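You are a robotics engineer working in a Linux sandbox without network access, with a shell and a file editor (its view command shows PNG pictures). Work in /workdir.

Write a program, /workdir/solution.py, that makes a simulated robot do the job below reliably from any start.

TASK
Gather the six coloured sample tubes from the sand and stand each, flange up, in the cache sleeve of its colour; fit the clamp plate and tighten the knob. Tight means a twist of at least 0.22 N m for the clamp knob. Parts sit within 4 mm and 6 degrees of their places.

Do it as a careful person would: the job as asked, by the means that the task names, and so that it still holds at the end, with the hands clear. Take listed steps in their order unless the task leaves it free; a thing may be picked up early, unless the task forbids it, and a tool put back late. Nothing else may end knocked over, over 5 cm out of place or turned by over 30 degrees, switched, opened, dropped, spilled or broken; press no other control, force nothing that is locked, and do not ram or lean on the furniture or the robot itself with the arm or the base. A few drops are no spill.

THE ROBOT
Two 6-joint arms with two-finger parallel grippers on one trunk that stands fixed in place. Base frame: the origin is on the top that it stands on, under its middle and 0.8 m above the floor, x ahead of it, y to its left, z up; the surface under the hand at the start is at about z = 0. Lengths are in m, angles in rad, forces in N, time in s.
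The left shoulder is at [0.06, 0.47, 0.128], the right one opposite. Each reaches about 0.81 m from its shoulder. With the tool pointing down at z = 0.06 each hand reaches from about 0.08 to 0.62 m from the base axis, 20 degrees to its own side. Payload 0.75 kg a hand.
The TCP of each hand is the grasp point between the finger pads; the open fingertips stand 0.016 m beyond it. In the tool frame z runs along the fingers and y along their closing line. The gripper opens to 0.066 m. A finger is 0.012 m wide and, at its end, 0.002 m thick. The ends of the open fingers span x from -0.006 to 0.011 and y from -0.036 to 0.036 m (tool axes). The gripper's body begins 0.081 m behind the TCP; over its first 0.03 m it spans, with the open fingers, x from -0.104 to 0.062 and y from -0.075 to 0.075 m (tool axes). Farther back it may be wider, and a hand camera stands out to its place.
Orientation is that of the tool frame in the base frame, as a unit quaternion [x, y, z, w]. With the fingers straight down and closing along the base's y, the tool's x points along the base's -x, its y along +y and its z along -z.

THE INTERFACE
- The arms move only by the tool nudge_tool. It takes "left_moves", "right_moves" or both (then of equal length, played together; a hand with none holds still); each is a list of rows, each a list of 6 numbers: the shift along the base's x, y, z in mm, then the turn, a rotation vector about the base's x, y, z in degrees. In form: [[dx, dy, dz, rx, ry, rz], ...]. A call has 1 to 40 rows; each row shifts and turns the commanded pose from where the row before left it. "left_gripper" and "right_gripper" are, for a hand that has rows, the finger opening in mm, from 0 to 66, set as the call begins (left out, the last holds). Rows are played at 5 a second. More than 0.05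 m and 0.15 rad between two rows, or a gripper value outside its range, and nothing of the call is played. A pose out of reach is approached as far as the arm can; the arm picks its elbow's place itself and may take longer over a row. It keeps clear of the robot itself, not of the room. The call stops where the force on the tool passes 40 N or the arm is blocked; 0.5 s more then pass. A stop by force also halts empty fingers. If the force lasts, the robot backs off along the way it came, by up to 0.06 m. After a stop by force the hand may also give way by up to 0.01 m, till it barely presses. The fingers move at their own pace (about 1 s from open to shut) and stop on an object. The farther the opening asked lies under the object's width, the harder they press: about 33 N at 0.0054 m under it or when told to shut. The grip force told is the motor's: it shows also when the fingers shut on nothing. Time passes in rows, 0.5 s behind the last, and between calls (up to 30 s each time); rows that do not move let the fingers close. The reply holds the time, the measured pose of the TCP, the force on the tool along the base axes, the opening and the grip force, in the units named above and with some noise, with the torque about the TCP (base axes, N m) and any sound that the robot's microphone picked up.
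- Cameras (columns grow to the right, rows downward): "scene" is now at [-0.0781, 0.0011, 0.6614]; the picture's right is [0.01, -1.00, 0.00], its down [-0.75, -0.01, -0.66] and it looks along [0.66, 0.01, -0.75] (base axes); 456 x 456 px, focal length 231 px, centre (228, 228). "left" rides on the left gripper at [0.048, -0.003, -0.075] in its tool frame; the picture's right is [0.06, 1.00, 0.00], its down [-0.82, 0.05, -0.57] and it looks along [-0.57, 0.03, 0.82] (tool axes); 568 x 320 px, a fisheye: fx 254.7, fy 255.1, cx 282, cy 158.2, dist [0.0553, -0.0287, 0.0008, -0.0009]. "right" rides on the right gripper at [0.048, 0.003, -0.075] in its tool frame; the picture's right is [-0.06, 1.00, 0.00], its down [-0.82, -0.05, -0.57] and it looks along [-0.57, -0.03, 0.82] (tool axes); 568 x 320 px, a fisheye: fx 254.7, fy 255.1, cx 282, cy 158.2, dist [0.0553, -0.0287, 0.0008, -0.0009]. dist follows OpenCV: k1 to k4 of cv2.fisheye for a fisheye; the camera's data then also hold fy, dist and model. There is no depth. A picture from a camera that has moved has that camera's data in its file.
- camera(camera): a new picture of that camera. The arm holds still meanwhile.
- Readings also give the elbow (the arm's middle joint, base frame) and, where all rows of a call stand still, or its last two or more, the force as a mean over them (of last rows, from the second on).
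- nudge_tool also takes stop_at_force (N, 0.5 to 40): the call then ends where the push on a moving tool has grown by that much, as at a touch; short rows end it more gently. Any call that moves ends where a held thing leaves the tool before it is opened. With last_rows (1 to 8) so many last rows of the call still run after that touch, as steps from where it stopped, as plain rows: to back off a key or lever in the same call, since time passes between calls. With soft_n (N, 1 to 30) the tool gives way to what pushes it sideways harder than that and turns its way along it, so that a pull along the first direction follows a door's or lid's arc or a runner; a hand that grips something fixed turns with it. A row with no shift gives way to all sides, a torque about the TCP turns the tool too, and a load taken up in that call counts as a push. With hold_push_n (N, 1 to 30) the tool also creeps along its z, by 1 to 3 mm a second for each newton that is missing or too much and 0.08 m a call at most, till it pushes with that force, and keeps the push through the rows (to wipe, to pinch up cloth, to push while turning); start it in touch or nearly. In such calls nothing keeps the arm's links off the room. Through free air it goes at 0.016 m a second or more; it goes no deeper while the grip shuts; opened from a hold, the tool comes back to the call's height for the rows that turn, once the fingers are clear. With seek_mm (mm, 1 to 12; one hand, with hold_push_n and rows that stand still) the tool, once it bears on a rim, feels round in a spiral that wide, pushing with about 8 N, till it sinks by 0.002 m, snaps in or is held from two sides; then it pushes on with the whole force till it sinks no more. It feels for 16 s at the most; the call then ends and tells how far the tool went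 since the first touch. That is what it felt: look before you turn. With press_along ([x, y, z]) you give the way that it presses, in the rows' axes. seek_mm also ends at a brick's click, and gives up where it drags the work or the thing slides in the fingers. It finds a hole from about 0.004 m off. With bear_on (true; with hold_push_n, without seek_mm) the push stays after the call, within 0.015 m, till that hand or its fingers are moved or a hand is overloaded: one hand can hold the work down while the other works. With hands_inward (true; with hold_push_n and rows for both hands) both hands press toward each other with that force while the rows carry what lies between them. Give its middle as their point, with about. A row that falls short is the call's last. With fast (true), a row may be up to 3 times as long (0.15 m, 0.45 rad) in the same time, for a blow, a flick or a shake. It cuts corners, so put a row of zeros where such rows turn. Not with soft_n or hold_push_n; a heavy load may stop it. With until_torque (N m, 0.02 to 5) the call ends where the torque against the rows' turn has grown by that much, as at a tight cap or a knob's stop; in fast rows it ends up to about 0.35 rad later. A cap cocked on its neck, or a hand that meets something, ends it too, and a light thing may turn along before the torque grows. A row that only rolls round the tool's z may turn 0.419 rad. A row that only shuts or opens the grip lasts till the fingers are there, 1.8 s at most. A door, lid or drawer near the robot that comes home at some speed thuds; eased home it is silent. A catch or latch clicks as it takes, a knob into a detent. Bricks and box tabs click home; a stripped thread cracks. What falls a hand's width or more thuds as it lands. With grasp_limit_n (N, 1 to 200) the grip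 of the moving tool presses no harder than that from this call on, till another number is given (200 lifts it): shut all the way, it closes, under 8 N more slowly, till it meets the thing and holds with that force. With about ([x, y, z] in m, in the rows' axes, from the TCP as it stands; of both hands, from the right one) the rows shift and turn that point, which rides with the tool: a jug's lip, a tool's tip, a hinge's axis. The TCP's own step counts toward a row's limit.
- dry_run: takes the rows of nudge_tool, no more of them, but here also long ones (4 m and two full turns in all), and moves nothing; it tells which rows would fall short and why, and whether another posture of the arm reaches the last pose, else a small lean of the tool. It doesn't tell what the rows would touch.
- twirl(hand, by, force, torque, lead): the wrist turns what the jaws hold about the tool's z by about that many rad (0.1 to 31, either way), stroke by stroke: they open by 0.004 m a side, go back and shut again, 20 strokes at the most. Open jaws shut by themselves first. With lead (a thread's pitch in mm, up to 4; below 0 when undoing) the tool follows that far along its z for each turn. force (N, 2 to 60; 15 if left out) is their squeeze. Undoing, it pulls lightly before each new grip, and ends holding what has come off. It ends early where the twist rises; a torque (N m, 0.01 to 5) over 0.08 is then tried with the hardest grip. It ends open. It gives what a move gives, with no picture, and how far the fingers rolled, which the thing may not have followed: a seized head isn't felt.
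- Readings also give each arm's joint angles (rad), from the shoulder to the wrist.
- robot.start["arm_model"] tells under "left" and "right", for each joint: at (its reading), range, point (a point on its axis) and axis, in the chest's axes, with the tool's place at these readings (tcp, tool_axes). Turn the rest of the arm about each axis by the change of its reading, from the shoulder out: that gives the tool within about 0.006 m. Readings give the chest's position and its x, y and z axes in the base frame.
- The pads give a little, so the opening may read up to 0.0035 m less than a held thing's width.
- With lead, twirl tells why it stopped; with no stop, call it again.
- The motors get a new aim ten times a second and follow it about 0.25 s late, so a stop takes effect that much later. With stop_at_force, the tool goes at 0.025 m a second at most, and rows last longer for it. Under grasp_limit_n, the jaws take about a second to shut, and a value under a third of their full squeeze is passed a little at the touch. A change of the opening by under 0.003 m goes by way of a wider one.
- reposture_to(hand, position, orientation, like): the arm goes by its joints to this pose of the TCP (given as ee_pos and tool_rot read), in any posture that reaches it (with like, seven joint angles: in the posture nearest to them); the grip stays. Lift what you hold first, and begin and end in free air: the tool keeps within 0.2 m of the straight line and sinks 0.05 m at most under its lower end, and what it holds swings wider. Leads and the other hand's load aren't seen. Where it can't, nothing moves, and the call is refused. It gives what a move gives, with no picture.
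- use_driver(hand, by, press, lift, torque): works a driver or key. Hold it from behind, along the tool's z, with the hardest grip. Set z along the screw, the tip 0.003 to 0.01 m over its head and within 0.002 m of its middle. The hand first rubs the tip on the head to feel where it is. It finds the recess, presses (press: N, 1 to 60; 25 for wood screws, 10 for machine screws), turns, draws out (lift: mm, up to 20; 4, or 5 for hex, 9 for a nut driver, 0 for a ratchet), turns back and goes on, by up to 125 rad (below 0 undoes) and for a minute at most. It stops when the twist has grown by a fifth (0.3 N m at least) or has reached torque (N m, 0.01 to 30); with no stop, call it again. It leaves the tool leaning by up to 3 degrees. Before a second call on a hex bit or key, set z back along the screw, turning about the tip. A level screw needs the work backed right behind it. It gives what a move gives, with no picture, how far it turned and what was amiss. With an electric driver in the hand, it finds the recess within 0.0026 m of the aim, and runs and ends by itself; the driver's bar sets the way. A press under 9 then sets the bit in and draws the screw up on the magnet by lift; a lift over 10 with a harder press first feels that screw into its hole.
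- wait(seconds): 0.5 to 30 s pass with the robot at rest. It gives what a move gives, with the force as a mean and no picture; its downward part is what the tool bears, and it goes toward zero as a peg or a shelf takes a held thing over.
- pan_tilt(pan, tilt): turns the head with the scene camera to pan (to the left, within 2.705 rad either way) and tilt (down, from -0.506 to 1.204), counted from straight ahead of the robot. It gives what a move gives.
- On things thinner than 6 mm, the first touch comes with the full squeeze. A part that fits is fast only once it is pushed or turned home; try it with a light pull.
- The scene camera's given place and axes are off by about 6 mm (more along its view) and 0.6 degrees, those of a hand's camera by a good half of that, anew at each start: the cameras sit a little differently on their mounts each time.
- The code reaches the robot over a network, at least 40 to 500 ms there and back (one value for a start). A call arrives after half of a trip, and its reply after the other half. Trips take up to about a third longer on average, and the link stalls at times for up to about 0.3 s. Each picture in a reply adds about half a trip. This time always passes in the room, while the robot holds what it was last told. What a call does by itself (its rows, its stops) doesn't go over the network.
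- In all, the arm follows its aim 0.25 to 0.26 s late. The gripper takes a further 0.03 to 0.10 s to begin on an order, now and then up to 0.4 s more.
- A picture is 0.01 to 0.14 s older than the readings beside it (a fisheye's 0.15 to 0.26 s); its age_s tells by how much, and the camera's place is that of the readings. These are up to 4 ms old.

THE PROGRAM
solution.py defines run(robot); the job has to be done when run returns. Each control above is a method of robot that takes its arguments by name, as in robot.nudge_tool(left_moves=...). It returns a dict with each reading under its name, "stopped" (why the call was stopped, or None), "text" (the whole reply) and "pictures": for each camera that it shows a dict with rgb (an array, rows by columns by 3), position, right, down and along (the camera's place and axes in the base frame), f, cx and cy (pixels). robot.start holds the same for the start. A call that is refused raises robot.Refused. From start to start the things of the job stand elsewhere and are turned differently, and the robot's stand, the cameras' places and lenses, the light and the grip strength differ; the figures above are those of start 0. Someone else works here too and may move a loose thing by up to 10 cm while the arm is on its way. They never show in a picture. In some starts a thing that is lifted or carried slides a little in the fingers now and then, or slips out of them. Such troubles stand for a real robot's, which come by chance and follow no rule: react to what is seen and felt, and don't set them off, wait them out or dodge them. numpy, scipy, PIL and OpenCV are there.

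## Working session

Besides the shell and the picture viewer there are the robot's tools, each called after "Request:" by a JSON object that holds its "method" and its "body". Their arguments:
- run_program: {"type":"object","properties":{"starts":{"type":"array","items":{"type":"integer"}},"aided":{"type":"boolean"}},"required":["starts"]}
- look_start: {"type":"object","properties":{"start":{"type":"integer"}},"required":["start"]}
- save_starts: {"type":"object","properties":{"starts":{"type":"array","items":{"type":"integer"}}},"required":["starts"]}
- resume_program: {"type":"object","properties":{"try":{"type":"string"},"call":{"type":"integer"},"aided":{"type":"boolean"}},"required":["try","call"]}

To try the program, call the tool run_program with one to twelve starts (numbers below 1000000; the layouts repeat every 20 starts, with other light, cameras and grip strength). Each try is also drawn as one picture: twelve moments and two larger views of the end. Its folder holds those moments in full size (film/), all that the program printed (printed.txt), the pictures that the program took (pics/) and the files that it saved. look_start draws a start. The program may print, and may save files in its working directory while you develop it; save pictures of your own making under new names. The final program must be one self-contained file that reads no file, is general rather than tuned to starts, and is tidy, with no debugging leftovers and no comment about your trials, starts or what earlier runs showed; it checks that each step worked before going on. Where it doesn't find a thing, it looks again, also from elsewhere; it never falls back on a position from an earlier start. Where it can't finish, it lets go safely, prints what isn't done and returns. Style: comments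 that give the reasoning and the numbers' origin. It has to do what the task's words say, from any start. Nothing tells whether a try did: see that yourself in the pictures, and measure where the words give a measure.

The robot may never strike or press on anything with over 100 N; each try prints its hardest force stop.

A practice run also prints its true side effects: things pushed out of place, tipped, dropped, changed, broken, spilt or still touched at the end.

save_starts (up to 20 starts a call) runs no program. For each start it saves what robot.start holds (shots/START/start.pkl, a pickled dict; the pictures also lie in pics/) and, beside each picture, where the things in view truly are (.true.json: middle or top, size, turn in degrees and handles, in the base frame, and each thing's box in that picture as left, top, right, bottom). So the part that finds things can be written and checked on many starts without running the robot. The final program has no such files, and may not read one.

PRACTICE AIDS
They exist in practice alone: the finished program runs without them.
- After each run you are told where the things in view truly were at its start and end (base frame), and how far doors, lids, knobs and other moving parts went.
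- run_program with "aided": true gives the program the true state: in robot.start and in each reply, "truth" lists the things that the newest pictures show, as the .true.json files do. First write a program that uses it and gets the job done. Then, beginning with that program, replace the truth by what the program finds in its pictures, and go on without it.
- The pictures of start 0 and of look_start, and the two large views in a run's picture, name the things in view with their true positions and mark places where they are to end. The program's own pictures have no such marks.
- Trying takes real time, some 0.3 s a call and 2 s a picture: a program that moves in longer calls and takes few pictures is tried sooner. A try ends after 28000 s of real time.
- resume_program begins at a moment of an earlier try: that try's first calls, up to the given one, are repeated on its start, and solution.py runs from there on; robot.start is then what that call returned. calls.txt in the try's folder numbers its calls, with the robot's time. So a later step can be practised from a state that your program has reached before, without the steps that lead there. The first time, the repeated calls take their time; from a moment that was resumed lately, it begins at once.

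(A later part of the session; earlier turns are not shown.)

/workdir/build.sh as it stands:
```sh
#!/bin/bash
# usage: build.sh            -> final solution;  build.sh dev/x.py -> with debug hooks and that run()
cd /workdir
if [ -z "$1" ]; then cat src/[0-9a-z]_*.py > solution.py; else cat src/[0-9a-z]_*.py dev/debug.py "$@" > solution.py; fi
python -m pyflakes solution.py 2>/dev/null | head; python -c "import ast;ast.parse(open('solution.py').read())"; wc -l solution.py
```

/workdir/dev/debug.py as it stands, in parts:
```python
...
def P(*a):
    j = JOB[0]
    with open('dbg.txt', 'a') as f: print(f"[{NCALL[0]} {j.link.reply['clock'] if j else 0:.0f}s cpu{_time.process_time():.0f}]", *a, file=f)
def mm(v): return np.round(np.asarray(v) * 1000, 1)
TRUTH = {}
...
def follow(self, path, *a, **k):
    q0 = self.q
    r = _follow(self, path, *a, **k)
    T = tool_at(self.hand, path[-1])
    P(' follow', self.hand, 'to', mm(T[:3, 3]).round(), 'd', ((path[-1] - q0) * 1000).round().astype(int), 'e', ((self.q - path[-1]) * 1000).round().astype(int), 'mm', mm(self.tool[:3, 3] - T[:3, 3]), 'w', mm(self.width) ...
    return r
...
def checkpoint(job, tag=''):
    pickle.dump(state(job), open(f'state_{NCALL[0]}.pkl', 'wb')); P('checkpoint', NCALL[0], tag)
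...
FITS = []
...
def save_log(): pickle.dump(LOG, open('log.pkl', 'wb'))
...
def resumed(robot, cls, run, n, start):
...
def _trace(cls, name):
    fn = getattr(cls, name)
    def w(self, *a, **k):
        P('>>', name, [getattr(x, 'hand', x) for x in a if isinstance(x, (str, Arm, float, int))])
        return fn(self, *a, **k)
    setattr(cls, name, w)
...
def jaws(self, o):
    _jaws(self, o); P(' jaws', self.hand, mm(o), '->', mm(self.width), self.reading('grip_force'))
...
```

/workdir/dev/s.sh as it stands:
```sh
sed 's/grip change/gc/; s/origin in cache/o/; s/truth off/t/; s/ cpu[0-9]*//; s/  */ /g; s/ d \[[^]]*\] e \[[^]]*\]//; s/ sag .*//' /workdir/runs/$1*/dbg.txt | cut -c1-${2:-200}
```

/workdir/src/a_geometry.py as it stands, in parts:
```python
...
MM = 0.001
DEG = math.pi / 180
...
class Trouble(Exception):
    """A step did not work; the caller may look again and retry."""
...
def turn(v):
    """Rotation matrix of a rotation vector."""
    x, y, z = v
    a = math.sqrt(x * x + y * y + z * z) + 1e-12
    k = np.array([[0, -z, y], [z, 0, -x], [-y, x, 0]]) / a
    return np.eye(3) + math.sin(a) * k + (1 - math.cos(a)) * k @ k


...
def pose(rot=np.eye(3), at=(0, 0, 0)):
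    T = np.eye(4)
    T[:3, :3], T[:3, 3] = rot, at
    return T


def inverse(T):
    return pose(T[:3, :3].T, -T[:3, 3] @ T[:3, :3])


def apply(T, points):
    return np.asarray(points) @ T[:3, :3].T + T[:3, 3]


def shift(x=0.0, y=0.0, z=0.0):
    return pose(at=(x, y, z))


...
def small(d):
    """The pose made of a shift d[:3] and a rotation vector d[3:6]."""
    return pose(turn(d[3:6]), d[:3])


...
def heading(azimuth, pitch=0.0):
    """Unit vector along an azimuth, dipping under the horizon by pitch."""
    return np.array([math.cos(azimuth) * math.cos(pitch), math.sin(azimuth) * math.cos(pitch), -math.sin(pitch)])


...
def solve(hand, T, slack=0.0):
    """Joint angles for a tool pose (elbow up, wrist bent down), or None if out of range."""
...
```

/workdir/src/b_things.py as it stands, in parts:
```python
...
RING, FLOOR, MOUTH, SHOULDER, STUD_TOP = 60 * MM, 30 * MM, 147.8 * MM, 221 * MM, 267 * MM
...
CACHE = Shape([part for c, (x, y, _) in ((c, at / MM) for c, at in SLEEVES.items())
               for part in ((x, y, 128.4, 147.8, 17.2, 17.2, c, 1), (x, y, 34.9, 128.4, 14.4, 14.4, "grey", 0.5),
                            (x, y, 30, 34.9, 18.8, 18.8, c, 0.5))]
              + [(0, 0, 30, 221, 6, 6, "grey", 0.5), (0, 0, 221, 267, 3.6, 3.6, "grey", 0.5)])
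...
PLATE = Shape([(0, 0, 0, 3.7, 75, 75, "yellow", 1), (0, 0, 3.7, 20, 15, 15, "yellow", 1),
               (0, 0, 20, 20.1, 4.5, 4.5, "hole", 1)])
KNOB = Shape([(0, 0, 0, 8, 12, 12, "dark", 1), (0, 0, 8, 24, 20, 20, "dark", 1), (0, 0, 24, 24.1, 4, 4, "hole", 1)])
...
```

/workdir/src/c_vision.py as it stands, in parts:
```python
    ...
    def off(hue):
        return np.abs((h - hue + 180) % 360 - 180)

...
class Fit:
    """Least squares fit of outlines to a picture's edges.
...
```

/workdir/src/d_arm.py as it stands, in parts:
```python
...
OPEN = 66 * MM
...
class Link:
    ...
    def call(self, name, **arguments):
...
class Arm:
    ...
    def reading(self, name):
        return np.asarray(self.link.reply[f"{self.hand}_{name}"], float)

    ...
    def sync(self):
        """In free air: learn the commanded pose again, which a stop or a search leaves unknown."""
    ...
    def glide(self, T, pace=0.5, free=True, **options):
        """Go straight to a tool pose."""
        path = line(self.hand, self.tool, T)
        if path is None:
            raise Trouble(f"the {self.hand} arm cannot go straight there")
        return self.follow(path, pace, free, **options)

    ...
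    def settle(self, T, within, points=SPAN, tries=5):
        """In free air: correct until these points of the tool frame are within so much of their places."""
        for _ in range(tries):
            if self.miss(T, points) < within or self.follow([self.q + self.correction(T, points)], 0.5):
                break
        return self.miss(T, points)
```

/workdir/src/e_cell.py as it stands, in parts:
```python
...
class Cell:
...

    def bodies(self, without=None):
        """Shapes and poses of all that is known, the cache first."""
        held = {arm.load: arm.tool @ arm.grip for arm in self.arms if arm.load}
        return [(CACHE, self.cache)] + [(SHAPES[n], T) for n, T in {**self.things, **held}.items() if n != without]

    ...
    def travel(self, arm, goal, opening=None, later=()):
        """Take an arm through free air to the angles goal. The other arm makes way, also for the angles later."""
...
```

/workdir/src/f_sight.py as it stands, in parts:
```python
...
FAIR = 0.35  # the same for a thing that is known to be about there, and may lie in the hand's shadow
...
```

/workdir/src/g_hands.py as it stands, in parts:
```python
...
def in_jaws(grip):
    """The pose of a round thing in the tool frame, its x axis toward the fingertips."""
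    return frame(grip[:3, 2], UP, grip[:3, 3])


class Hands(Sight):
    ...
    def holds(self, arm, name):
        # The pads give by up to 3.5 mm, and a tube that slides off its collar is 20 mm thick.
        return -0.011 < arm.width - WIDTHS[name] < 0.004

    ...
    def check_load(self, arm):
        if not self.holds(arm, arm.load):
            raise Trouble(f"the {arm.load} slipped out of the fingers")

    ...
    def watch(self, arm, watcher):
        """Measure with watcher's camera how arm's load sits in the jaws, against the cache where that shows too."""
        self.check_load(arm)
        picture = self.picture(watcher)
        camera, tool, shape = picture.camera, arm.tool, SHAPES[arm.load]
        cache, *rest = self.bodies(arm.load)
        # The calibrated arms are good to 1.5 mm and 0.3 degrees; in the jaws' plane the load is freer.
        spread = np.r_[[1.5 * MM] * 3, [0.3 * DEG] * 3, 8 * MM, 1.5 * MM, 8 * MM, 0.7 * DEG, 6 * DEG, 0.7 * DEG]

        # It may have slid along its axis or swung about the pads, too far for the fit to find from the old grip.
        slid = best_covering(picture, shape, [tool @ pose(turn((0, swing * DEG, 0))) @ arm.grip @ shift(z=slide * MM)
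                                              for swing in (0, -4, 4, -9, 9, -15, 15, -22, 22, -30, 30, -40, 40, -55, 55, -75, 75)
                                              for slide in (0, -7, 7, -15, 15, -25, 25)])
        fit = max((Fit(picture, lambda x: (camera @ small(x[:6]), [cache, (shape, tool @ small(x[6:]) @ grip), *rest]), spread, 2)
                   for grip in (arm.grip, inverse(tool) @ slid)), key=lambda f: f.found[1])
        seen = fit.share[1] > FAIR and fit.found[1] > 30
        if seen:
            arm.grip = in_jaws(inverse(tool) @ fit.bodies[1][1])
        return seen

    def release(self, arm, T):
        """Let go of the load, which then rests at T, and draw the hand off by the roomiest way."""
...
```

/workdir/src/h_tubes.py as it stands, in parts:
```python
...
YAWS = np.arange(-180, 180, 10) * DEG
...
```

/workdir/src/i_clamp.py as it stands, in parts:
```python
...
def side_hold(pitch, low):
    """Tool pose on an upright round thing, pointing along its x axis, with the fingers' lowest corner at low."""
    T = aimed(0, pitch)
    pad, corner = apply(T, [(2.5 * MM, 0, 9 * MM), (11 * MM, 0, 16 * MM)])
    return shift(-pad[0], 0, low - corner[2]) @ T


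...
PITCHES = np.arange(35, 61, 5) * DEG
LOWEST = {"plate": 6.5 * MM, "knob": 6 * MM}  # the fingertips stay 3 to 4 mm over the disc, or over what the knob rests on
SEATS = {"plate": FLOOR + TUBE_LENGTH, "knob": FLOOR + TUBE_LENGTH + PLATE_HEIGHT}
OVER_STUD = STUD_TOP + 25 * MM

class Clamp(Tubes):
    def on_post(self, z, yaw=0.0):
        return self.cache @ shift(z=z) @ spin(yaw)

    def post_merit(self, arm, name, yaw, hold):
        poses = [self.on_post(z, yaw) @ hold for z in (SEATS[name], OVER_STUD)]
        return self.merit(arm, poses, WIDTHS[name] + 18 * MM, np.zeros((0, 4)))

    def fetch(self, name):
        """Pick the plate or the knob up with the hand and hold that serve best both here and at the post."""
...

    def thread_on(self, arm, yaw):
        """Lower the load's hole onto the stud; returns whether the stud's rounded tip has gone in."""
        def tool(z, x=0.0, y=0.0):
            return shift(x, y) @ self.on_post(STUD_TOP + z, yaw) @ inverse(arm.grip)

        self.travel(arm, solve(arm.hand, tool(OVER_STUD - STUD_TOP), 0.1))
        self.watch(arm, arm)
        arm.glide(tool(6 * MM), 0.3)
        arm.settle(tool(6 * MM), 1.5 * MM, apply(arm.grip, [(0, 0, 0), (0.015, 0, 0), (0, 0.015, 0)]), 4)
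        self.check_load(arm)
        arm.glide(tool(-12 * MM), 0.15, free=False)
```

View /workdir/v/a.png

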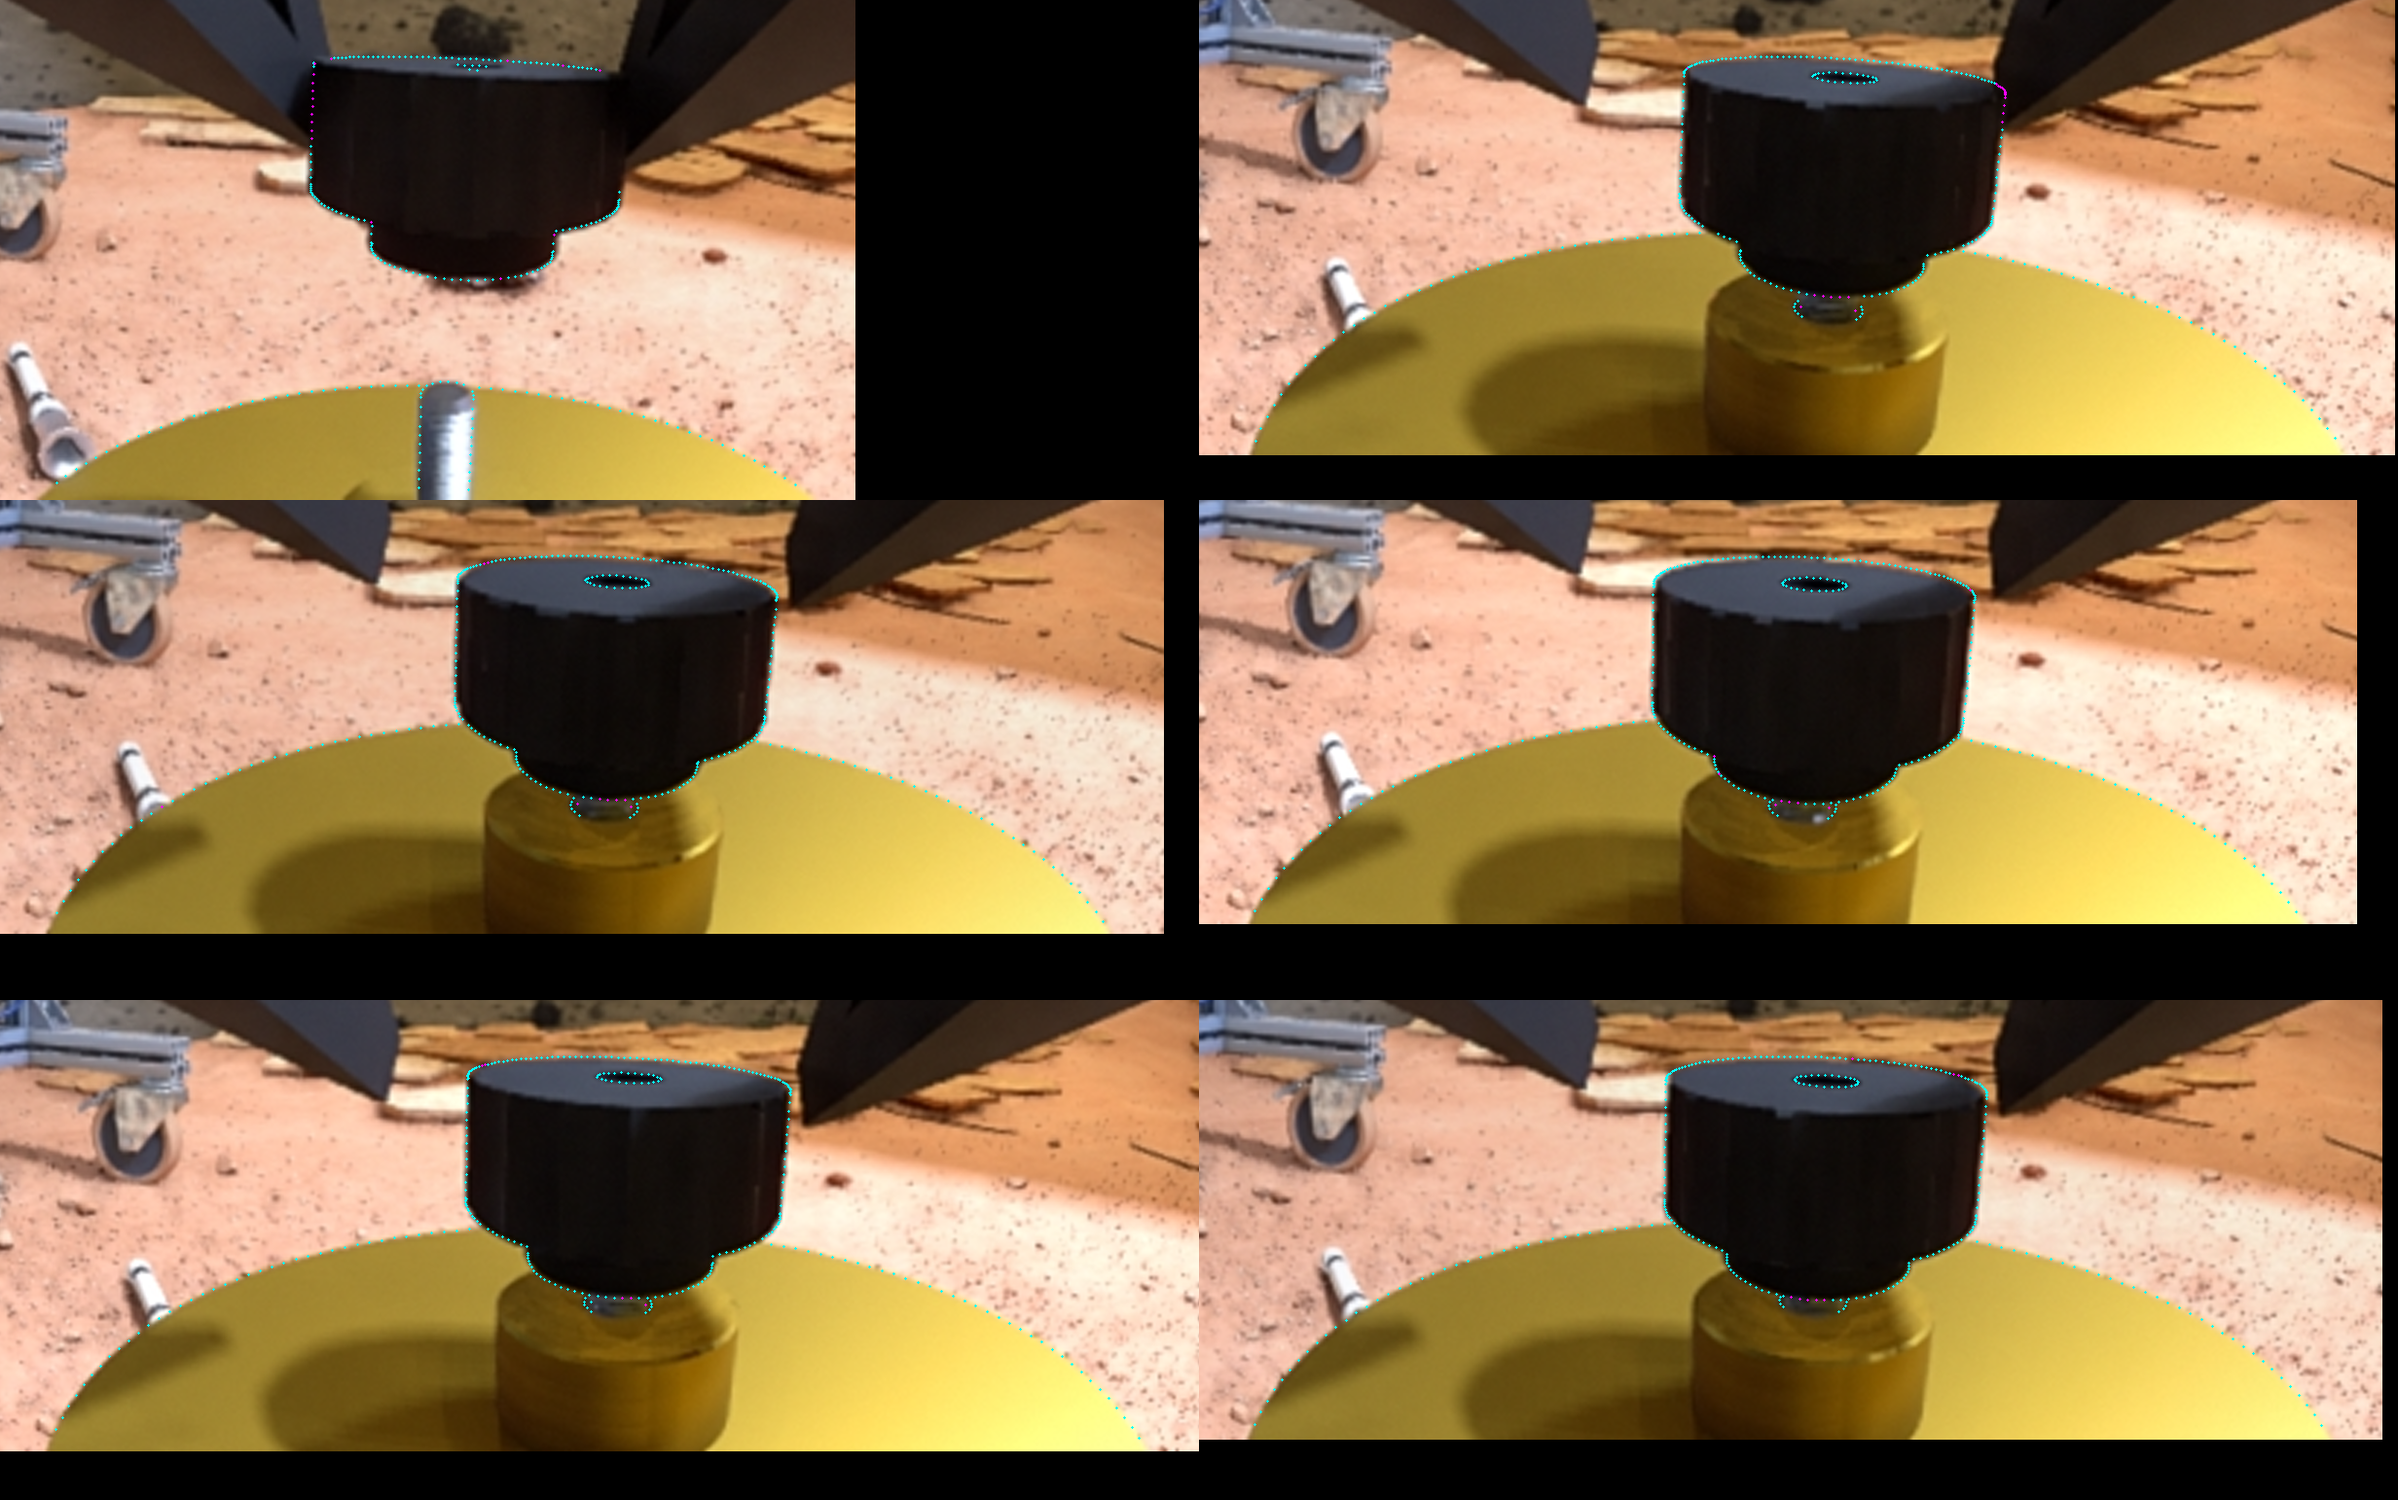

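```bash
cd /workdir && python - <<'E'
s=open('src/i_clamp.py').read()
i=s.index("    def thread_on")
s=s[:i]+'''    def sight_post(self, arm):
        """With the plate on: measure the post and the knob, held over the stud or sitting on it, in one picture."""
        picture, held = self.picture(arm), arm.load == "knob"
        camera, plate = picture.camera, self.things["plate"]
        knob = arm.tool @ arm.grip if held else self.things["knob"]

        def place(x):
            post = shift(*x[:3])
            return camera @ pose(turn(x[3:6])), [(KNOB, (knob if held else post @ knob) @ small(x[6:])),
                                                 (PLATE, post @ plate), (CACHE, post @ self.cache)]

        spread = np.r_[4 * MM, 4 * MM, 1 * MM, [0.3 * DEG] * 3, [4 * MM if held else 0.5 * MM] * 2, 4 * MM, 2 * DEG, 2 * DEG, 1e-5]
        fit = Fit(picture, place, spread, 3, (14, 8, 4, 3))
        if min(fit.share[:2]) < FAIR:
            return False
        self.move_cache(shift(*fit.x[:2]) @ self.cache)
        knob = shift(z=-fit.x[2]) @ fit.bodies[0][1]
        if held:
            arm.grip = in_jaws(inverse(arm.tool) @ knob)
        else:
            self.things["knob"] = self.on_post((inverse(self.cache) @ knob)[2, 3])
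        return True

    def thread_on(self, arm, yaw):
        """Lower the load's hole onto the stud, whose rounded tip finds it from about 1 mm off.

        Sliding about on the tip would drag the light cache along, so after a miss the hand lifts and
        dips again, at spots that fill a growing circle evenly, as a sunflower's seeds do.
        """
        def tool(z, aside=(0, 0, 0)):
            return shift(*aside) @ self.on_post(STUD_TOP + z, yaw) @ inverse(arm.grip)

        self.travel(arm, solve(arm.hand, tool(OVER_STUD - STUD_TOP), 0.1))
        self.watch(arm, arm)
        for k in range(30):
            aside = 0.8 * MM * math.sqrt(max(k - 2, 0)) * heading(k * 137.5 * DEG)
            arm.glide(tool(5 * MM, aside), 0.3)
            self.check_load(arm)
            if arm.load == "knob":
                self.sight_post(arm)
            arm.settle(tool(5 * MM, aside), 0.8 * MM, apply(arm.grip, [(0, 0, 0), (0.01, 0, 0), (0, 0.01, 0)]), 3)
            arm.glide(tool(-10 * MM, aside), 0.15, free=False)
            if self.height(arm) < STUD_TOP - 4 * MM:
                return
        arm.glide(tool(OVER_STUD - STUD_TOP), 0.3)
        raise Trouble(f"the {arm.load} does not go onto the stud")

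    def fit(self, name):
        """Put the plate or the knob on the post and let it down as far as it goes."""
        arm = self.fetch(name)
        yaw = max(YAWS, key=lambda yaw: self.post_merit(arm, name, yaw, inverse(arm.grip)))
        self.thread_on(arm, yaw)
        arm.glide(self.on_post(RESTS[name] - 2 * MM, yaw) @ inverse(arm.grip), 0.2, free=False)
        self.release(arm, self.on_post(RESTS[name]))
        self.done.add(name)

    def sweeps(self):
        """Arm, hold and the azimuths, clockwise, of the widest stroke round the knob."""
        options = []
        for arm, pitch in itertools.product(self.arms, PITCHES):
            hold, yaws = side_hold(pitch, LOWEST["knob"]), np.arange(180, -180, -5) * DEG
            for fine, run in itertools.groupby(yaws, lambda yaw: self.post_merit(arm, "knob", yaw, hold) > 0.7):
                if fine:
                    options.append((arm, hold, list(run)))
        return max(options, key=lambda o: len(o[2]))

    def tighten(self):
        arm, hold, yaws = self.sweeps()

        def knob():
            return (inverse(self.cache) @ self.things["knob"])[2, 3]

        def arc(hold, yaws, press=0.0):
            return [solve(arm.hand, self.on_post(knob() - press * min(1, k / 3, (len(yaws) - 1 - k) / 3), yaw) @ hold, 0.15)
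                    for k, yaw in enumerate(yaws)]

        self.travel(arm, solve(arm.hand, shift(z=0.035) @ self.on_post(knob(), yaws[0]) @ hold, 0.1), OPEN)
        arm.glide(self.on_post(knob(), yaws[0]) @ hold, 0.3)
        for _ in range(50):
            if not self.sight_post(arm):
                raise Trouble("the knob is not seen on the stud")
            arm.settle(self.on_post(knob(), yaws[0]) @ hold, 2 * MM, tries=2)
            if knob() < SEATS["knob"] + 0.9 * MM:
                return arm, hold, yaws
            arm.jaws(0)
            if not self.holds(arm, "knob"):
                raise Trouble("the jaws missed the knob")
            arm.follow(arc(inverse(self.on_post(knob(), yaws[0])) @ arm.tool, yaws, 4 * MM), 0.7, free=False, until_torque=0.3)
            arm.jaws(OPEN - 0.008)
            arm.sync()
            here = math.atan2(*(inverse(self.cache) @ arm.tool)[1::-1, 2])
            arm.follow(arc(hold, [yaw for yaw in yaws[::-1] if yaw > here] or yaws[:1]))
'''
s=s.replace('OVER_STUD = STUD_TOP','RESTS = {"plate": SEATS["plate"], "knob": 252 * MM}  # the knob slips on as far as to where its thread takes\nOVER_STUD = STUD_TOP')
open('src/i_clamp.py','w').write(s)
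s=open('src/e_cell.py').read()
s=s.replace('''    def bodies(self, without=None):''','''    def move_cache(self, T):
        """Take T as the cache's pose; what is in its place goes along."""
        change, self.cache = T @ inverse(self.cache), T
        for name in self.done:
            self.things[name] = change @ self.things[name]

    def bodies(self, without=None):''')
open('src/e_cell.py','w').write(s)
s=open('src/g_hands.py').read()
s=s.replace('''        fit = max((Fit(picture, lambda x: (camera @ small(x[:6]), [cache, (shape, tool @ small(x[6:]) @ grip), *rest]), spread, 2)
                   for grip in (arm.grip, inverse(tool) @ slid)), key=lambda f: f.found[1])
        seen = fit.share[1] > FAIR and fit.found[1] > 30
        if seen:
            arm.grip = in_jaws(inverse(tool) @ fit.bodies[1][1])
''','''        fit = max((Fit(picture, lambda x: (camera @ small(x[:6]), [(shape, tool @ small(x[6:]) @ grip), cache, *rest]), spread, count)
                   for grip in (arm.grip, inverse(tool) @ slid)), key=lambda f: f.found[0])
        seen = fit.share[0] > FAIR and fit.found[0] > 30
        if seen:
            arm.grip = in_jaws(inverse(tool) @ fit.bodies[0][1])
''')
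s=s.replace('''        spread = np.r_[[1.5 * MM] * 3, [0.3 * DEG] * 3, 8 * MM, 1.5 * MM, 8 * MM, 0.7 * DEG, 6 * DEG, 0.7 * DEG]
''','''        count, doubt = (1, 0.01) if watcher is arm else (2, 1)
        spread = np.r_[[doubt * 1.5 * MM] * 3, [doubt * 0.3 * DEG] * 3, 8 * MM, 1.5 * MM, 8 * MM, 0.7 * DEG, 6 * DEG, 0.7 * DEG]
''')
open('src/g_hands.py','w').write(s)
E
cat >> dev/debug.py <<'E'
def tr(name='knob'):
    t = TRUTH.get('clamp ' + name)
    return f"{name} {mm(t['centre'])} tilt {t['tilt']} yaw {t['yaw']}" if t else ''
_sp = Clamp.sight_post
def sight_post(self, arm):
    FITS.clear(); r = _sp(self, arm)
    K = arm.tool @ arm.grip if arm.load else self.things['knob']
    P('sight_post', r, FITS, 'cache', mm(self.cache[:2, 3]), 'knob', mm((inverse(self.cache) @ K)[:3, 3]), tr(), tr('plate')); return r
Clamp.sight_post = sight_post
_h = Clamp.height
def height(self, arm):
    P('height', arm.load, mm((inverse(self.cache) @ arm.tool @ arm.grip)[:3, 3]), tr(arm.load)); return _h(self, arm)
Clamp.height = height
for _n in ('fit', 'tighten', 'thread_on'): _trace(Clamp, _n)
E
sed -i "s/'F', self.reading('ft_force'), 'sag'/'F', self.reading('ft_force'), 'M', self.reading('torque'), 'sag'/" dev/debug.py
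cat > dev/x6.py <<'E'
def run(robot):
    j = resumed(robot, Job, '013_start3', 236, 3)
    try:
        j.fit('plate'); checkpoint(j, 'plate'); j.fit('knob'); checkpoint(j, 'knob'); j.tighten(); checkpoint(j, 'near')
    finally: save_log()
E
./build.sh dev/x6.py
```

```text
1733 solution.py
```

Request:
{"method": "resume_program", "body": {"try": "013_start3", "call": 236, "aided": true}}

```text
start 3: the program ran to its end; ended at 1149 s after 147 calls; force stops 0; side effects: none; picture: runs/019_start3/film.png
truly, at the start (base frame, m): red sample tube middle [0.262, -0.039, 0.016], turned 0.0 degrees; yellow sample tube middle [0.464, -0.33, 0.016], turned 72.0 degrees; green sample tube middle [0.28, 0.184, 0.016], turned -168.0 degrees; blue sample tube middle [0.419, -0.215, 0.016], turned 84.0 degrees; orange sample tube middle [0.369, -0.079, 0.016], turned 36.0 degrees; purple sample tube middle [0.456, 0.32, 0.016], turned -66.0 degrees; clamp plate middle [0.459, 0.182, 0.054], turned -90.0 degrees; clamp knob middle [0.377, 0.102, 0.042], turned -90.0 degrees; crust crumb middle [0.309, 0.232, 0.004], turned 4.0 degrees; crust crumb middle [0.251, 0.197, 0.004], turned -1.0 degrees; crust crumb middle [0.316, 0.143, 0.004], turned -83.0 degrees; crust crumb middle [0.338, 0.157, 0.004], turned -90.0 degrees; crust crumb middle [0.353, 0.21, 0.004], turned -29.0 degrees; crust crumb middle [0.255, 0.152, 0.003], turned -69.0 degrees; crust crumb middle [0.322, 0.27, 0.003], turned 74.0 degrees; crust crumb middle [0.389, 0.162, 0.003], turned 42.0 degrees
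truly, at the end (base frame, m): red sample tube middle [0.399, 0.015, 0.128], turned 100.0 degrees; yellow sample tube middle [0.489, -0.036, 0.128], turned -153.0 degrees; green sample tube middle [0.519, 0.015, 0.128], turned -19.0 degrees; orange sample tube middle [0.43, -0.036, 0.128], turned -170.0 degrees; purple sample tube middle [0.428, 0.067, 0.128], turned 11.0 degrees; clamp plate middle [0.46, 0.016, 0.235], turned -179.0 degrees; clamp knob middle [0.46, 0.015, 0.258], turned 82.0 degrees; sample cache middle [0.45, 0.071, 0.134], turned -90.0 degrees; tube cap middle [0.284, -0.548, 0.195], turned -80.0 degrees; flat pebble middle [0.479, -0.11, 0.008], turned -107.0 degrees; tube cap middle [0.284, -0.614, 0.195], turned -105.0 degrees; sample tube middle [0.284, -0.548, 0.103], turned -80.0 degrees; blue tube rack middle [0.28, -0.515, 0.019], turned -90.0 degrees; crust crumb middle [0.544, -0.205, 0.003], turned -1.0 degrees; sample tube middle [0.284, -0.614, 0.103], turned -105.0 degrees; crust crumb middle [0.488, 0.268, 0.003], turned 49.0 degrees
```

```bash
cd /workdir && bash dev/s.sh 019 200 | head -90 | cut -c1-190; bash dev/s.sh 019 200 | grep sight_post | tail -22; bash dev/s.sh 019 200 | tail -12
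```

```text
[236 706s] >> fit ['plate']
[236 706s] >> take ['left', 'plate']
[238 720s] follow left to [399. 172. 102.] mm [-0.8 0.6 0.8] w 66.2 F [-0.9 1.9 -0.1] M [-0.04 0.05 -0.08]
[239 720s] confirm plate True [([0.75], [126.0]), ([0.75], [127.0]), ([0.28], [50.0]), ([0.47], [77.0])] (array([454.3, 180.8, 43.5]), 't [-5.6 -1.1 -0.5] tilt 0 yaw -90.0')
[240 723s] follow left to [420. 175. 88.] mm [-0.1 -0.9 -0.2] w 48.0 F [-0.3 0.6 1. ] M [-0.04 0.05 -0.11]
[241 723s] confirm plate True [([0.76], [144.0]), ([0.77], [146.0]), ([0.14], [23.0]), ([0.39], [69.0])] (array([454.1, 180.7, 42.9]), 't [-5.8 -1.3 -1.1] tilt 0 yaw -90.0')
[242 727s] follow left to [448. 180. 68.] mm [0. 0.4 0.8] w 48.0 F [-0.8 3. 0.2] M [-0.04 -0.01 -0.08]
[243 728s] jaws left 0 -> 31.3 23.6
[244 731s] follow left to [448. 180. 128.] mm [-1.3 1.8 -7.4] w 31.3 F [-1.1 1.5 -3.2] M [-0.1 0.12 -0.06]
[245 731s] watch left plate [([0.65], [101.0]), ([0.64], [101.0])] gc [-1.6 -0.1 0. ] [ 0. 0.2 -0.3] o [ 1.9 168.2 96.4] lean 1.1 t [-5.5 -0.2 -1. ] tilt 1 yaw -90.0
[245 731s] >> thread_on ['left', np.float64(-1.3962634015954636)]
[246 742s] follow left to [454. 21. 316.] mm [-0.6 1.1 -4.5] w 31.3 F [-6.9 5.3 -6.1] M [-0.09 -0.07 0.01]
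[247 742s] watch left plate [([0.43], [76.0]), ([0.43], [73.0])] gc [ 0.9 -1. 1.4] [0. 2.7 0.5] o [ -1.4 2. 285.6] lean 3.9 t [-5.8 -1.2 -2. ] tilt 1 yaw -179.0
[248 746s] follow left to [454. 22. 297.] mm [ 1.8 -1.3 -5.5] w 31.3 F [ 6.5 -4.7 0.2] M [ 0.05 -0.06 0.13]
[249 747s] follow left to [454. 22. 297.] mm [ 0.8 0.2 -3.4] w 31.3 F [ 1.4 -2.1 -2.2] M [-0.04 -0.02 0.11]
[250 749s] follow left to [454. 22. 297.] mm [ 1.3 0.8 -0.2] w 31.3 F [ 7.7 -6.5 1.7] M [ 0.08 0.12 -0.03]
[251 751s] follow left to [454. 22. 297.] mm [-0.4 -0.3 -1.4] w 31.3 F [ 6.1 -4.4 1.4] M [0.07 0.08 0.02]
[252 753s] follow left to [454. 22. 282.] mm [-0.5 -0.2 3.7] w 31.3 F [ 6.8 -5.5 1.3] M [ 0.14 0.07 -0.06]
[252 753s] height plate [ -0.4 -0.2 260.7] plate [460. 16. 271.] tilt 3 yaw -179.0
[253 756s] follow left to [454. 22. 248.] mm [-1.1 0.2 4.4] w 31.3 F [ 2.5 -4.2 -0.8] M [ 0.03 -0.04 0.07]
[253 756s] >> release ['left']
[254 758s] jaws left 66.0 -> 65.9 0.0
[255 760s] follow left to [453. 22. 312.] mm [-1.4 2. 5.3] w 65.9 F [-2.4 3. -2.5] M [ 0.01 0.04 -0.04]
[255 760s] checkpoint 255 plate
[255 760s] >> fit ['knob']
[255 760s] >> take ['left', 'knob']
[257 782s] follow left to [318. 110. 88.] mm [-0.9 -4. 3.3] w 65.9 F [ 0.6 -1.6 -2.8] M [-0.04 -0.07 0.02]
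[258 782s] confirm knob True [([0.64], [91.0]), ([0.53], [80.0]), ([0.33], [20.0]), ([0.45], [30.0])] (array([371.9, 99.9, 29.2]), 't [-6.1 -2.1 -0.8] tilt 0 yaw -90.0')
[259 786s] follow left to [338. 106. 74.] mm [0.7 1.4 0.8] w 58.0 F [-0.1 2.3 -1.1] M [-0.04 0.02 -0.14]
[260 787s] follow left to [338. 106. 74.] mm [ 0.8 -0.9 1.5] w 58.0 F [ 1.1 -1.4 0.4] M [ 0. 0.11 -0.05]
[261 787s] confirm knob True [([0.67], [111.0]), ([0.66], [110.0]), ([0.27], [14.0])] (array([372.8, 99.4, 30.1]), 't [-5.2 -2.6 0.1] tilt 0 yaw -90.0')
[262 790s] follow left to [367. 100. 54.] mm [-1.8 -0.6 0.5] w 58.0 F [-0.6 2.2 -0.9] M [-0.11 0.06 -0.11]
[263 792s] follow left to [367. 100. 54.] mm [ 0.5 -0.4 1.4] w 58.0 F [-0.1 1.4 -0.6] M [-0.06 0.02 -0.07]
[264 793s] jaws left 0 -> 38.5 24.4
[265 796s] follow left to [367. 100. 114.] mm [-0.2 2.6 -3.7] w 38.5 F [-0.5 1.6 -2.1] M [-0.04 0.03 -0.01]
[266 796s] watch left knob [([0.69], [113.0]), ([0.19], [38.0])] gc [ 0.6 -0.6 0.2] [ 0. -0.9 0.1] o [-80.3 88.2 84.5] lean 0.7 t [-5. -1.3 -0.7] tilt 1 yaw -90.0
[266 796s] >> thread_on ['left', np.float64(-1.3962634015954636)]
[268 812s] follow left to [454. 20. 318.] mm [ 1.3 0.5 -3.6] w 38.5 F [ 4.8 -2.8 2.1] M [ 0.08 0.09 -0.05]
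[269 812s] watch left knob [([0.76], [127.0]), ([0.2], [40.0])] gc [ 0.3 -0.2 -1.3] [ 0. -0.8 0.1] o [ 1.2 1.5 289. ] lean 0.4 t [-6.3 -0.9 -0.6] tilt 2 yaw -159.0
[270 815s] follow left to [455. 19. 297.] mm [ 2.3 0.7 -2.6] w 38.5 F [ 5.3 -4.3 1.5] M [ 0.04 0.05 -0.02]
[271 815s] sight_post True [([0.74, 0.49, 0.17], [123.0, 49.0, 4.0])] cache [452.5 15.3] knob [ 3.6 -0.6 268. ] knob [463. 15. 281.] tilt 2 yaw -159.0 plate [459. 16. 235.] tilt 0 yaw -179.0
[272 817s] follow left to [454. 20. 299.] mm [ 0.1 -0.2 -2.1] w 38.5 F [ 0. -0.4 -0.4] M [0.05 0.01 0.01]
[273 819s] follow left to [454. 20. 299.] mm [-0. -0.5 -1.8] w 38.5 F [ 6.1 -5.7 1.6] M [-0.12 0.03 -0.01]
[274 820s] follow left to [454. 20. 299.] mm [-1.1 -0. -1.1] w 38.5 F [-2.6 2.1 -3.4] M [-0.1 -0.02 0.04]
[275 823s] follow left to [453. 21. 283.] mm [ 0.1 -0.7 2.6] w 38.5 F [ 5.3 -4.7 2.3] M [-0.01 -0.08 0.09]
[275 823s] height knob [ 0.2 -0.7 259.6] knob [459. 16. 272.] tilt 1 yaw -159.0
[276 826s] follow left to [453. 21. 276.] mm [-0.1 -1.7 2.8] w 38.4 F [ 6.4 -6.1 -0.6] M [ 0. -0.01 0.04]
[276 826s] >> release ['left']
[277 827s] jaws left 66.0 -> 66.2 0.1
[278 830s] follow left to [453. 20. 339.] mm [-0.7 1.4 3.1] w 66.2 F [-0.8 0.8 -0.6] M [ 0.01 0.04 -0.09]
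[278 830s] checkpoint 278 knob
[278 830s] >> tighten []
[279 834s] follow right to [ 250. -330. 300.] mm [-0.4 -0.8 3.1] w 66.1 F [-2.6 -2.4 -4.4] M [ 0. -0.1 -0.01]
[280 840s] follow left to [448. 15. 311.] mm [-0.8 -0.4 2.3] w 66.2 F [-3.9 6. -3.1] M [-0.05 -0.02 -0.06]
[281 842s] follow left to [448. 15. 276.] mm [-0. -0.7 -4.8] w 66.2 F [-0.3 -0.2 -2.4] M [-0.01 -0.12 -0.04]
[282 842s] sight_post True [([0.8, 0.79, 0.12], [146.0, 106.0, 1.0])] cache [453.3 15.6] knob [ -0. 0. 252.6] knob [459. 15. 265.] tilt 0 yaw -159.0 plate [459. 16. 235.] tilt 0 yaw -179.0
[283 845s] follow left to [449. 15. 276.] mm [-0. -0.9 -1. ] w 66.2 F [-0.1 -2. -1.6] M [-0.07 -0.11 0.01]
[284 846s] jaws left 0 -> 38.1 24.0
[285 853s] follow left to [456. 21. 273.] mm [-1.5 -0.9 0.6] w 37.8 F [-7.7 3.8 -1.7] M [-0.27 -0.09 0.1 ]
[286 854s] jaws left 58.0 -> 57.7 0.1
[287 859s] follow left to [449. 15. 276.] mm [-0.2 2.8 3.2] w 57.7 F [-4.1 9.8 -3.7] M [-0.06 0.01 -0.09]
[288 859s] sight_post True [([0.75, 0.81, 0.04], [151.0, 87.0, 0.0])] cache [454.5 16. ] knob [ 0. 0. 251.9] knob [459. 16. 264.] tilt 0 yaw 97.0 plate [459. 16. 235.] tilt 0 yaw -179.0
[289 861s] follow left to [450. 16. 276.] mm [0.2 0.8 3.6] w 57.7 F [ 3. -6.7 3.8] M [0.11 0.11 0.03]
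[290 863s] follow left to [450. 16. 276.] mm [-1. 0.9 -1.1] w 57.7 F [ 0. 1.7 -0.3] M [0.12 0. 0.01]
[291 865s] jaws left 0 -> 38.6 24.0
[292 872s] follow left to [457. 22. 276.] mm [-2. -2.1 -0.2] w 38.6 F [-7.4 4.1 0.1] M [-0.2 -0.18 0.06]
[293 873s] jaws left 58.0 -> 57.6 0.1
[294 878s] follow left to [450. 16. 276.] mm [-0. -0.7 1.4] w 57.6 F [-5.4 9.2 -4.3] M [-0.03 -0.1 -0.06]
[295 878s] sight_post True [([0.79, 0.77, 0.02], [155.0, 86.0, 0.0])] cache [454.1 15.4] knob [ -0. 0. 251.4] knob [459. 15. 264.] tilt 0 yaw -3.0 plate [459. 16. 235.] tilt 0 yaw -179.0
[296 880s] follow left to [449. 15. 275.] mm [-0.1 -0.6 1.2] w 57.6 F [ 0.5 -0.9 0.1] M [ 0.11 -0.06 0.08]
[297 882s] jaws left 0 -> 38.7 24.0
[298 889s] follow left to [457. 20. 276.] mm [-3. -0.5 -1.5] w 38.8 F [-12.6 7.6 -0.7] M [-0.28 -0.23 0.13]
[299 890s] jaws left 58.0 -> 57.9 0.1
[300 895s] follow left to [449. 15. 275.] mm [-0. 0.2 -1.2] w 57.9 F [-0.9 0.2 0. ] M [-0.03 -0.08 0.02]
[301 895s] sight_post True [([0.8, 0.8, 0.05], [169.0, 92.0, 0.0])] cache [453.6 15. ] knob [ -0. 0. 251.4] knob [459. 15. 263.] tilt 0 yaw -105.0 plate [459. 16. 235.] tilt 0 yaw -179.0
[302 898s] jaws left 0 -> 38.0 24.1
[303 904s] follow left to [456. 20. 273.] mm [-1.3 -0.3 -0.4] w 38.0 F [-5.9 4.9 -0.2] M [-0.13 -0.1 0.06]
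[304 905s] jaws left 58.0 -> 57.8 0.0
[305 910s] follow left to [449. 15. 275.] mm [-1.2 -0.7 -1. ] w 57.8 F [-0.7 1.3 -0.9] M [-0.02 0.06 0.01]
[306 910s] sight_post True [([0.78, 0.78, 0.05], [147.0, 92.0, 0.0])] cache [453.7 15.4] knob [ -0. 0. 251.] knob [459. 15. 263.] tilt 0 yaw 155.0 plate [459. 16. 235.] tilt 0 yaw -179.0
[307 913s] jaws left 0 -> 38.9 23.7
[308 919s] follow left to [456. 22. 273.] mm [-1.4 -0.4 -0. ] w 38.9 F [-12.2 7.8 -0.3] M [-0.22 0.08 0.09]
[309 920s] jaws left 58.0 -> 57.9 0.0
[310 925s] follow left to [449. 15. 275.] mm [0.3 0.2 0.5] w 57.9 F [-0.4 1.3 -1. ] M [0.02 0.06 0. ]
[311 925s] sight_post True [([0.76, 0.79, 0.03], [149.0, 88.0, 0.0])] cache [454.1 15.9] knob [ 0. 0. 250.3] knob [459. 15. 263.] tilt 0 yaw 54.0 plate [459. 16. 235.] tilt 0 yaw -179.0
[312 927s] jaws left 0 -> 39.1 24.2
[313 935s] follow left to [456. 22. 275.] mm [-1.5 -1.4 -0.6] w 39.1 F [-4.8 1.8 0.8] M [-0.09 -0.13 0.05]
[314 936s] jaws left 58.0 -> 57.8 0.0
[315 941s] follow left to [450. 16. 274.] mm [0.6 1.5 1.6] w 57.8 F [-1.6 2.6 -1.1] M [ 0.04 -0.09 0.02]
[316 941s] sight_post True [([0.75, 0.79, 0.03], [151.0, 87.0, 0.0])] cache [454.4 15.9] knob [ -0. 0. 249.9] knob [459. 15. 262.] tilt 0 yaw -47.0 plate [459. 16. 235.] tilt 0 yaw -179.0
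[271 815s] sight_post True [([0.74, 0.49, 0.17], [123.0, 49.0, 4.0])] cache [452.5 15.3] knob [ 3.6 -0.6 268. ] knob [463. 15. 281.] tilt 2 yaw -159.0 plate [459. 16. 235.] tilt 0 yaw -179.0
[282 842s] sight_post True [([0.8, 0.79, 0.12], [146.0, 106.0, 1.0])] cache [453.3 15.6] knob [ -0. 0. 252.6] knob [459. 15. 265.] tilt 0 yaw -159.0 plate [459. 16. 235.] tilt 0 yaw -179.0
[288 859s] sight_post True [([0.75, 0.81, 0.04], [151.0, 87.0, 0.0])] cache [454.5 16. ] knob [ 0. 0. 251.9] knob [459. 16. 264.] tilt 0 yaw 97.0 plate [459. 16. 235.] tilt 0 yaw -179.0
[295 878s] sight_post True [([0.79, 0.77, 0.02], [155.0, 86.0, 0.0])] cache [454.1 15.4] knob [ -0. 0. 251.4] knob [459. 15. 264.] tilt 0 yaw -3.0 plate [459. 16. 235.] tilt 0 yaw -179.0
[301 895s] sight_post True [([0.8, 0.8, 0.05], [169.0, 92.0, 0.0])] cache [453.6 15. ] knob [ -0. 0. 251.4] knob [459. 15. 263.] tilt 0 yaw -105.0 plate [459. 16. 235.] tilt 0 yaw -179.0
[306 910s] sight_post True [([0.78, 0.78, 0.05], [147.0, 92.0, 0.0])] cache [453.7 15.4] knob [ -0. 0. 251.] knob [459. 15. 263.] tilt 0 yaw 155.0 plate [459. 16. 235.] tilt 0 yaw -179.0
[311 925s] sight_post True [([0.76, 0.79, 0.03], [149.0, 88.0, 0.0])] cache [454.1 15.9] knob [ 0. 0. 250.3] knob [459. 15. 263.] tilt 0 yaw 54.0 plate [459. 16. 235.] tilt 0 yaw -179.0
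[316 941s] sight_post True [([0.75, 0.79, 0.03], [151.0, 87.0, 0.0])] cache [454.4 15.9] knob [ -0. 0. 249.9] knob [459. 15. 262.] tilt 0 yaw -47.0 plate [459. 16. 235.] tilt 0 yaw -179.0
[322 959s] sight_post True [([0.77, 0.79, 0.02], [151.0, 90.0, 0.0])] cache [453.9 15.5] knob [ 0. 0. 249.9] knob [459. 15. 262.] tilt 0 yaw -147.0 plate [459. 16. 235.] tilt 0 yaw -179.0
[327 974s] sight_post True [([0.77, 0.78, 0.01], [139.0, 90.0, 0.0])] cache [453.7 15.6] knob [ 0. 0. 249.5] knob [459. 15. 262.] tilt 0 yaw 113.0 plate [459. 16. 235.] tilt 0 yaw -179.0
[333 991s] sight_post True [([0.77, 0.8, 0.01], [149.0, 85.0, 0.0])] cache [453.6 15.2] knob [ -0. 0. 248.9] knob [459. 15. 261.] tilt 0 yaw 9.0 plate [459. 16. 235.] tilt 0 yaw -179.0
[338 1008s] sight_post True [([0.76, 0.78, 0.01], [148.0, 85.0, 0.0])] cache [453.6 15.5] knob [ 0. 0. 248.6] knob [459. 15. 261.] tilt 0 yaw -91.0 plate [459. 16. 235.] tilt 0 yaw -179.0
[343 1023s] sight_post True [([0.77, 0.81, 0.0], [151.0, 83.0, 0.0])] cache [453.8 15.7] knob [ 0. 0. 248.2] knob [459. 15. 261.] tilt 0 yaw 169.0 plate [459. 16. 235.] tilt 0 yaw -179.0
[348 1039s] sight_post True [([0.78, 0.8, 0.0], [143.0, 83.0, 0.0])] cache [453.6 15.4] knob [ 0. 0. 247.9] knob [459. 15. 260.] tilt 0 yaw 68.0 plate [459. 16. 235.] tilt 0 yaw -179.0
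[353 1055s] sight_post True [([0.78, 0.8, 0.0], [148.0, 83.0, 0.0])] cache [454. 15.8] knob [ 0. 0. 247.7] knob [459. 15. 260.] tilt 0 yaw -31.0 plate [459. 16. 235.] tilt 0 yaw -179.0
[358 1071s] sight_post True [([0.75, 0.81, 0.0], [143.0, 85.0, 0.0])] cache [453.2 15.3] knob [ 0. -0. 247.5] knob [459. 15. 260.] tilt 0 yaw -132.0 plate [459. 16. 235.] tilt 0 yaw -179.0
[363 1086s] sight_post True [([0.72, 0.8, 0.0], [141.0, 84.0, 0.0])] cache [453.9 15.3] knob [ -0. 0. 246.9] knob [460. 15. 259.] tilt 0 yaw 127.0 plate [460. 16. 235.] tilt 0 yaw -179.0
[368 1102s] sight_post True [([0.75, 0.78, 0.0], [136.0, 87.0, 0.0])] cache [453.9 15.5] knob [ -0. 0. 246.6] knob [460. 15. 259.] tilt 0 yaw 27.0 plate [460. 16. 235.] tilt 0 yaw -179.0
[373 1119s] sight_post True [([0.77, 0.8, 0.0], [147.0, 84.0, 0.0])] cache [453.9 15.4] knob [ 0. 0. 246.3] knob [460. 15. 259.] tilt 0 yaw -73.0 plate [460. 16. 235.] tilt 0 yaw -179.0
[378 1134s] sight_post True [([0.75, 0.78, 0.0], [148.0, 83.0, 0.0])] cache [453.6 15.3] knob [ -0. 0. 245.9] knob [460. 15. 258.] tilt 0 yaw -177.0 plate [460. 16. 235.] tilt 0 yaw -179.0
[383 1149s] sight_post True [([0.73, 0.77, 0.0], [145.0, 87.0, 0.0])] cache [453.7 15.4] knob [ 0. -0. 245.7] knob [460. 15. 258.] tilt 0 yaw 82.0 plate [460. 16. 235.] tilt 0 yaw -179.0
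[373 1119s] sight_post True [([0.77, 0.8, 0.0], [147.0, 84.0, 0.0])] cache [453.9 15.4] knob [ 0. 0. 246.3] knob [460. 15. 259.] tilt 0 yaw -73.0 plate [460. 16. 235.] tilt 0 yaw -179.0
[374 1120s] jaws left 0 -> 37.8 24.5
[375 1128s] follow left to [456. 20. 271.] mm [-1.9 -1.3 -0.4] w 37.8 F [-2.8 1.6 0.3] M [-0.04 0.21 0.01]
[376 1129s] jaws left 58.0 -> 58.1 0.1
[377 1134s] follow left to [449. 15. 270.] mm [-0.9 -0.7 0.5] w 58.1 F [-1.3 3. -2.1] M [-0.05 -0.01 -0.05]
[378 1134s] sight_post True [([0.75, 0.78, 0.0], [148.0, 83.0, 0.0])] cache [453.6 15.3] knob [ -0. 0. 245.9] knob [460. 15. 258.] tilt 0 yaw -177.0 plate [460. 16. 235.] tilt 0 yaw -179.0
[379 1136s] jaws left 0 -> 38.8 24.0
[380 1143s] follow left to [457. 21. 271.] mm [-1.3 -0. -1. ] w 38.8 F [-4.3 2.1 0.3] M [0.13 0.16 0.05]
[381 1144s] jaws left 58.0 -> 57.9 0.1
[382 1149s] follow left to [449. 15. 270.] mm [-0.1 0.5 -0.7] w 57.9 F [-1.7 2.7 -0.5] M [-0.03 0.04 -0.03]
[383 1149s] sight_post True [([0.73, 0.77, 0.0], [145.0, 87.0, 0.0])] cache [453.7 15.4] knob [ 0. -0. 245.7] knob [460. 15. 258.] tilt 0 yaw 82.0 plate [460. 16. 235.] tilt 0 yaw -179.0
[383 1149s] checkpoint 383 near
```

```bash
cd /workdir && cat > dev/x7.py <<'E'
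def run(robot):
    j = resumed(robot, Job, '019_start3', 383, 3)
    try:
        arm, hold, yaws = j.sweeps(); z = .2455
        P('yaws', np.degrees(yaws).round())
        def az(T): return math.degrees(math.atan2(T[1, 2], T[0, 2]))
        for k in range(5):
            if k: arm.jaws(0)
            h = inverse(j.on_post(z, yaws[0])) @ arm.tool
            for y in yaws[2::2]:
                arm.follow([solve(arm.hand, j.on_post(z - .002, y) @ h, .15)], .25, free=False)
                j.link.call('wait', seconds=1)
                P('K', k, round(y / DEG), 'hand', round(az(arm.tool), 1), 'lag', round(az(arm.tool) - az(arm.aim), 2) if arm.aim is not None else None, 'M', arm.reading('torque'), 'F', arm.reading('ft_force'), tr(), 'plate', TRUTH['clamp plate']['yaw'], TRUTH['clamp plate']['centre'])
                if abs((TRUTH['clamp plate']['yaw'] + 179 + 180) % 360 - 180) > 12: return
            arm.jaws(.058)
            arm.follow([solve(arm.hand, j.on_post(z, y) @ hold, .15) for y in yaws[::-1]])
            j.sight_post(arm); checkpoint(j)
    finally: save_log()
E
./build.sh dev/x7.py
```

```text
1746 solution.py
```

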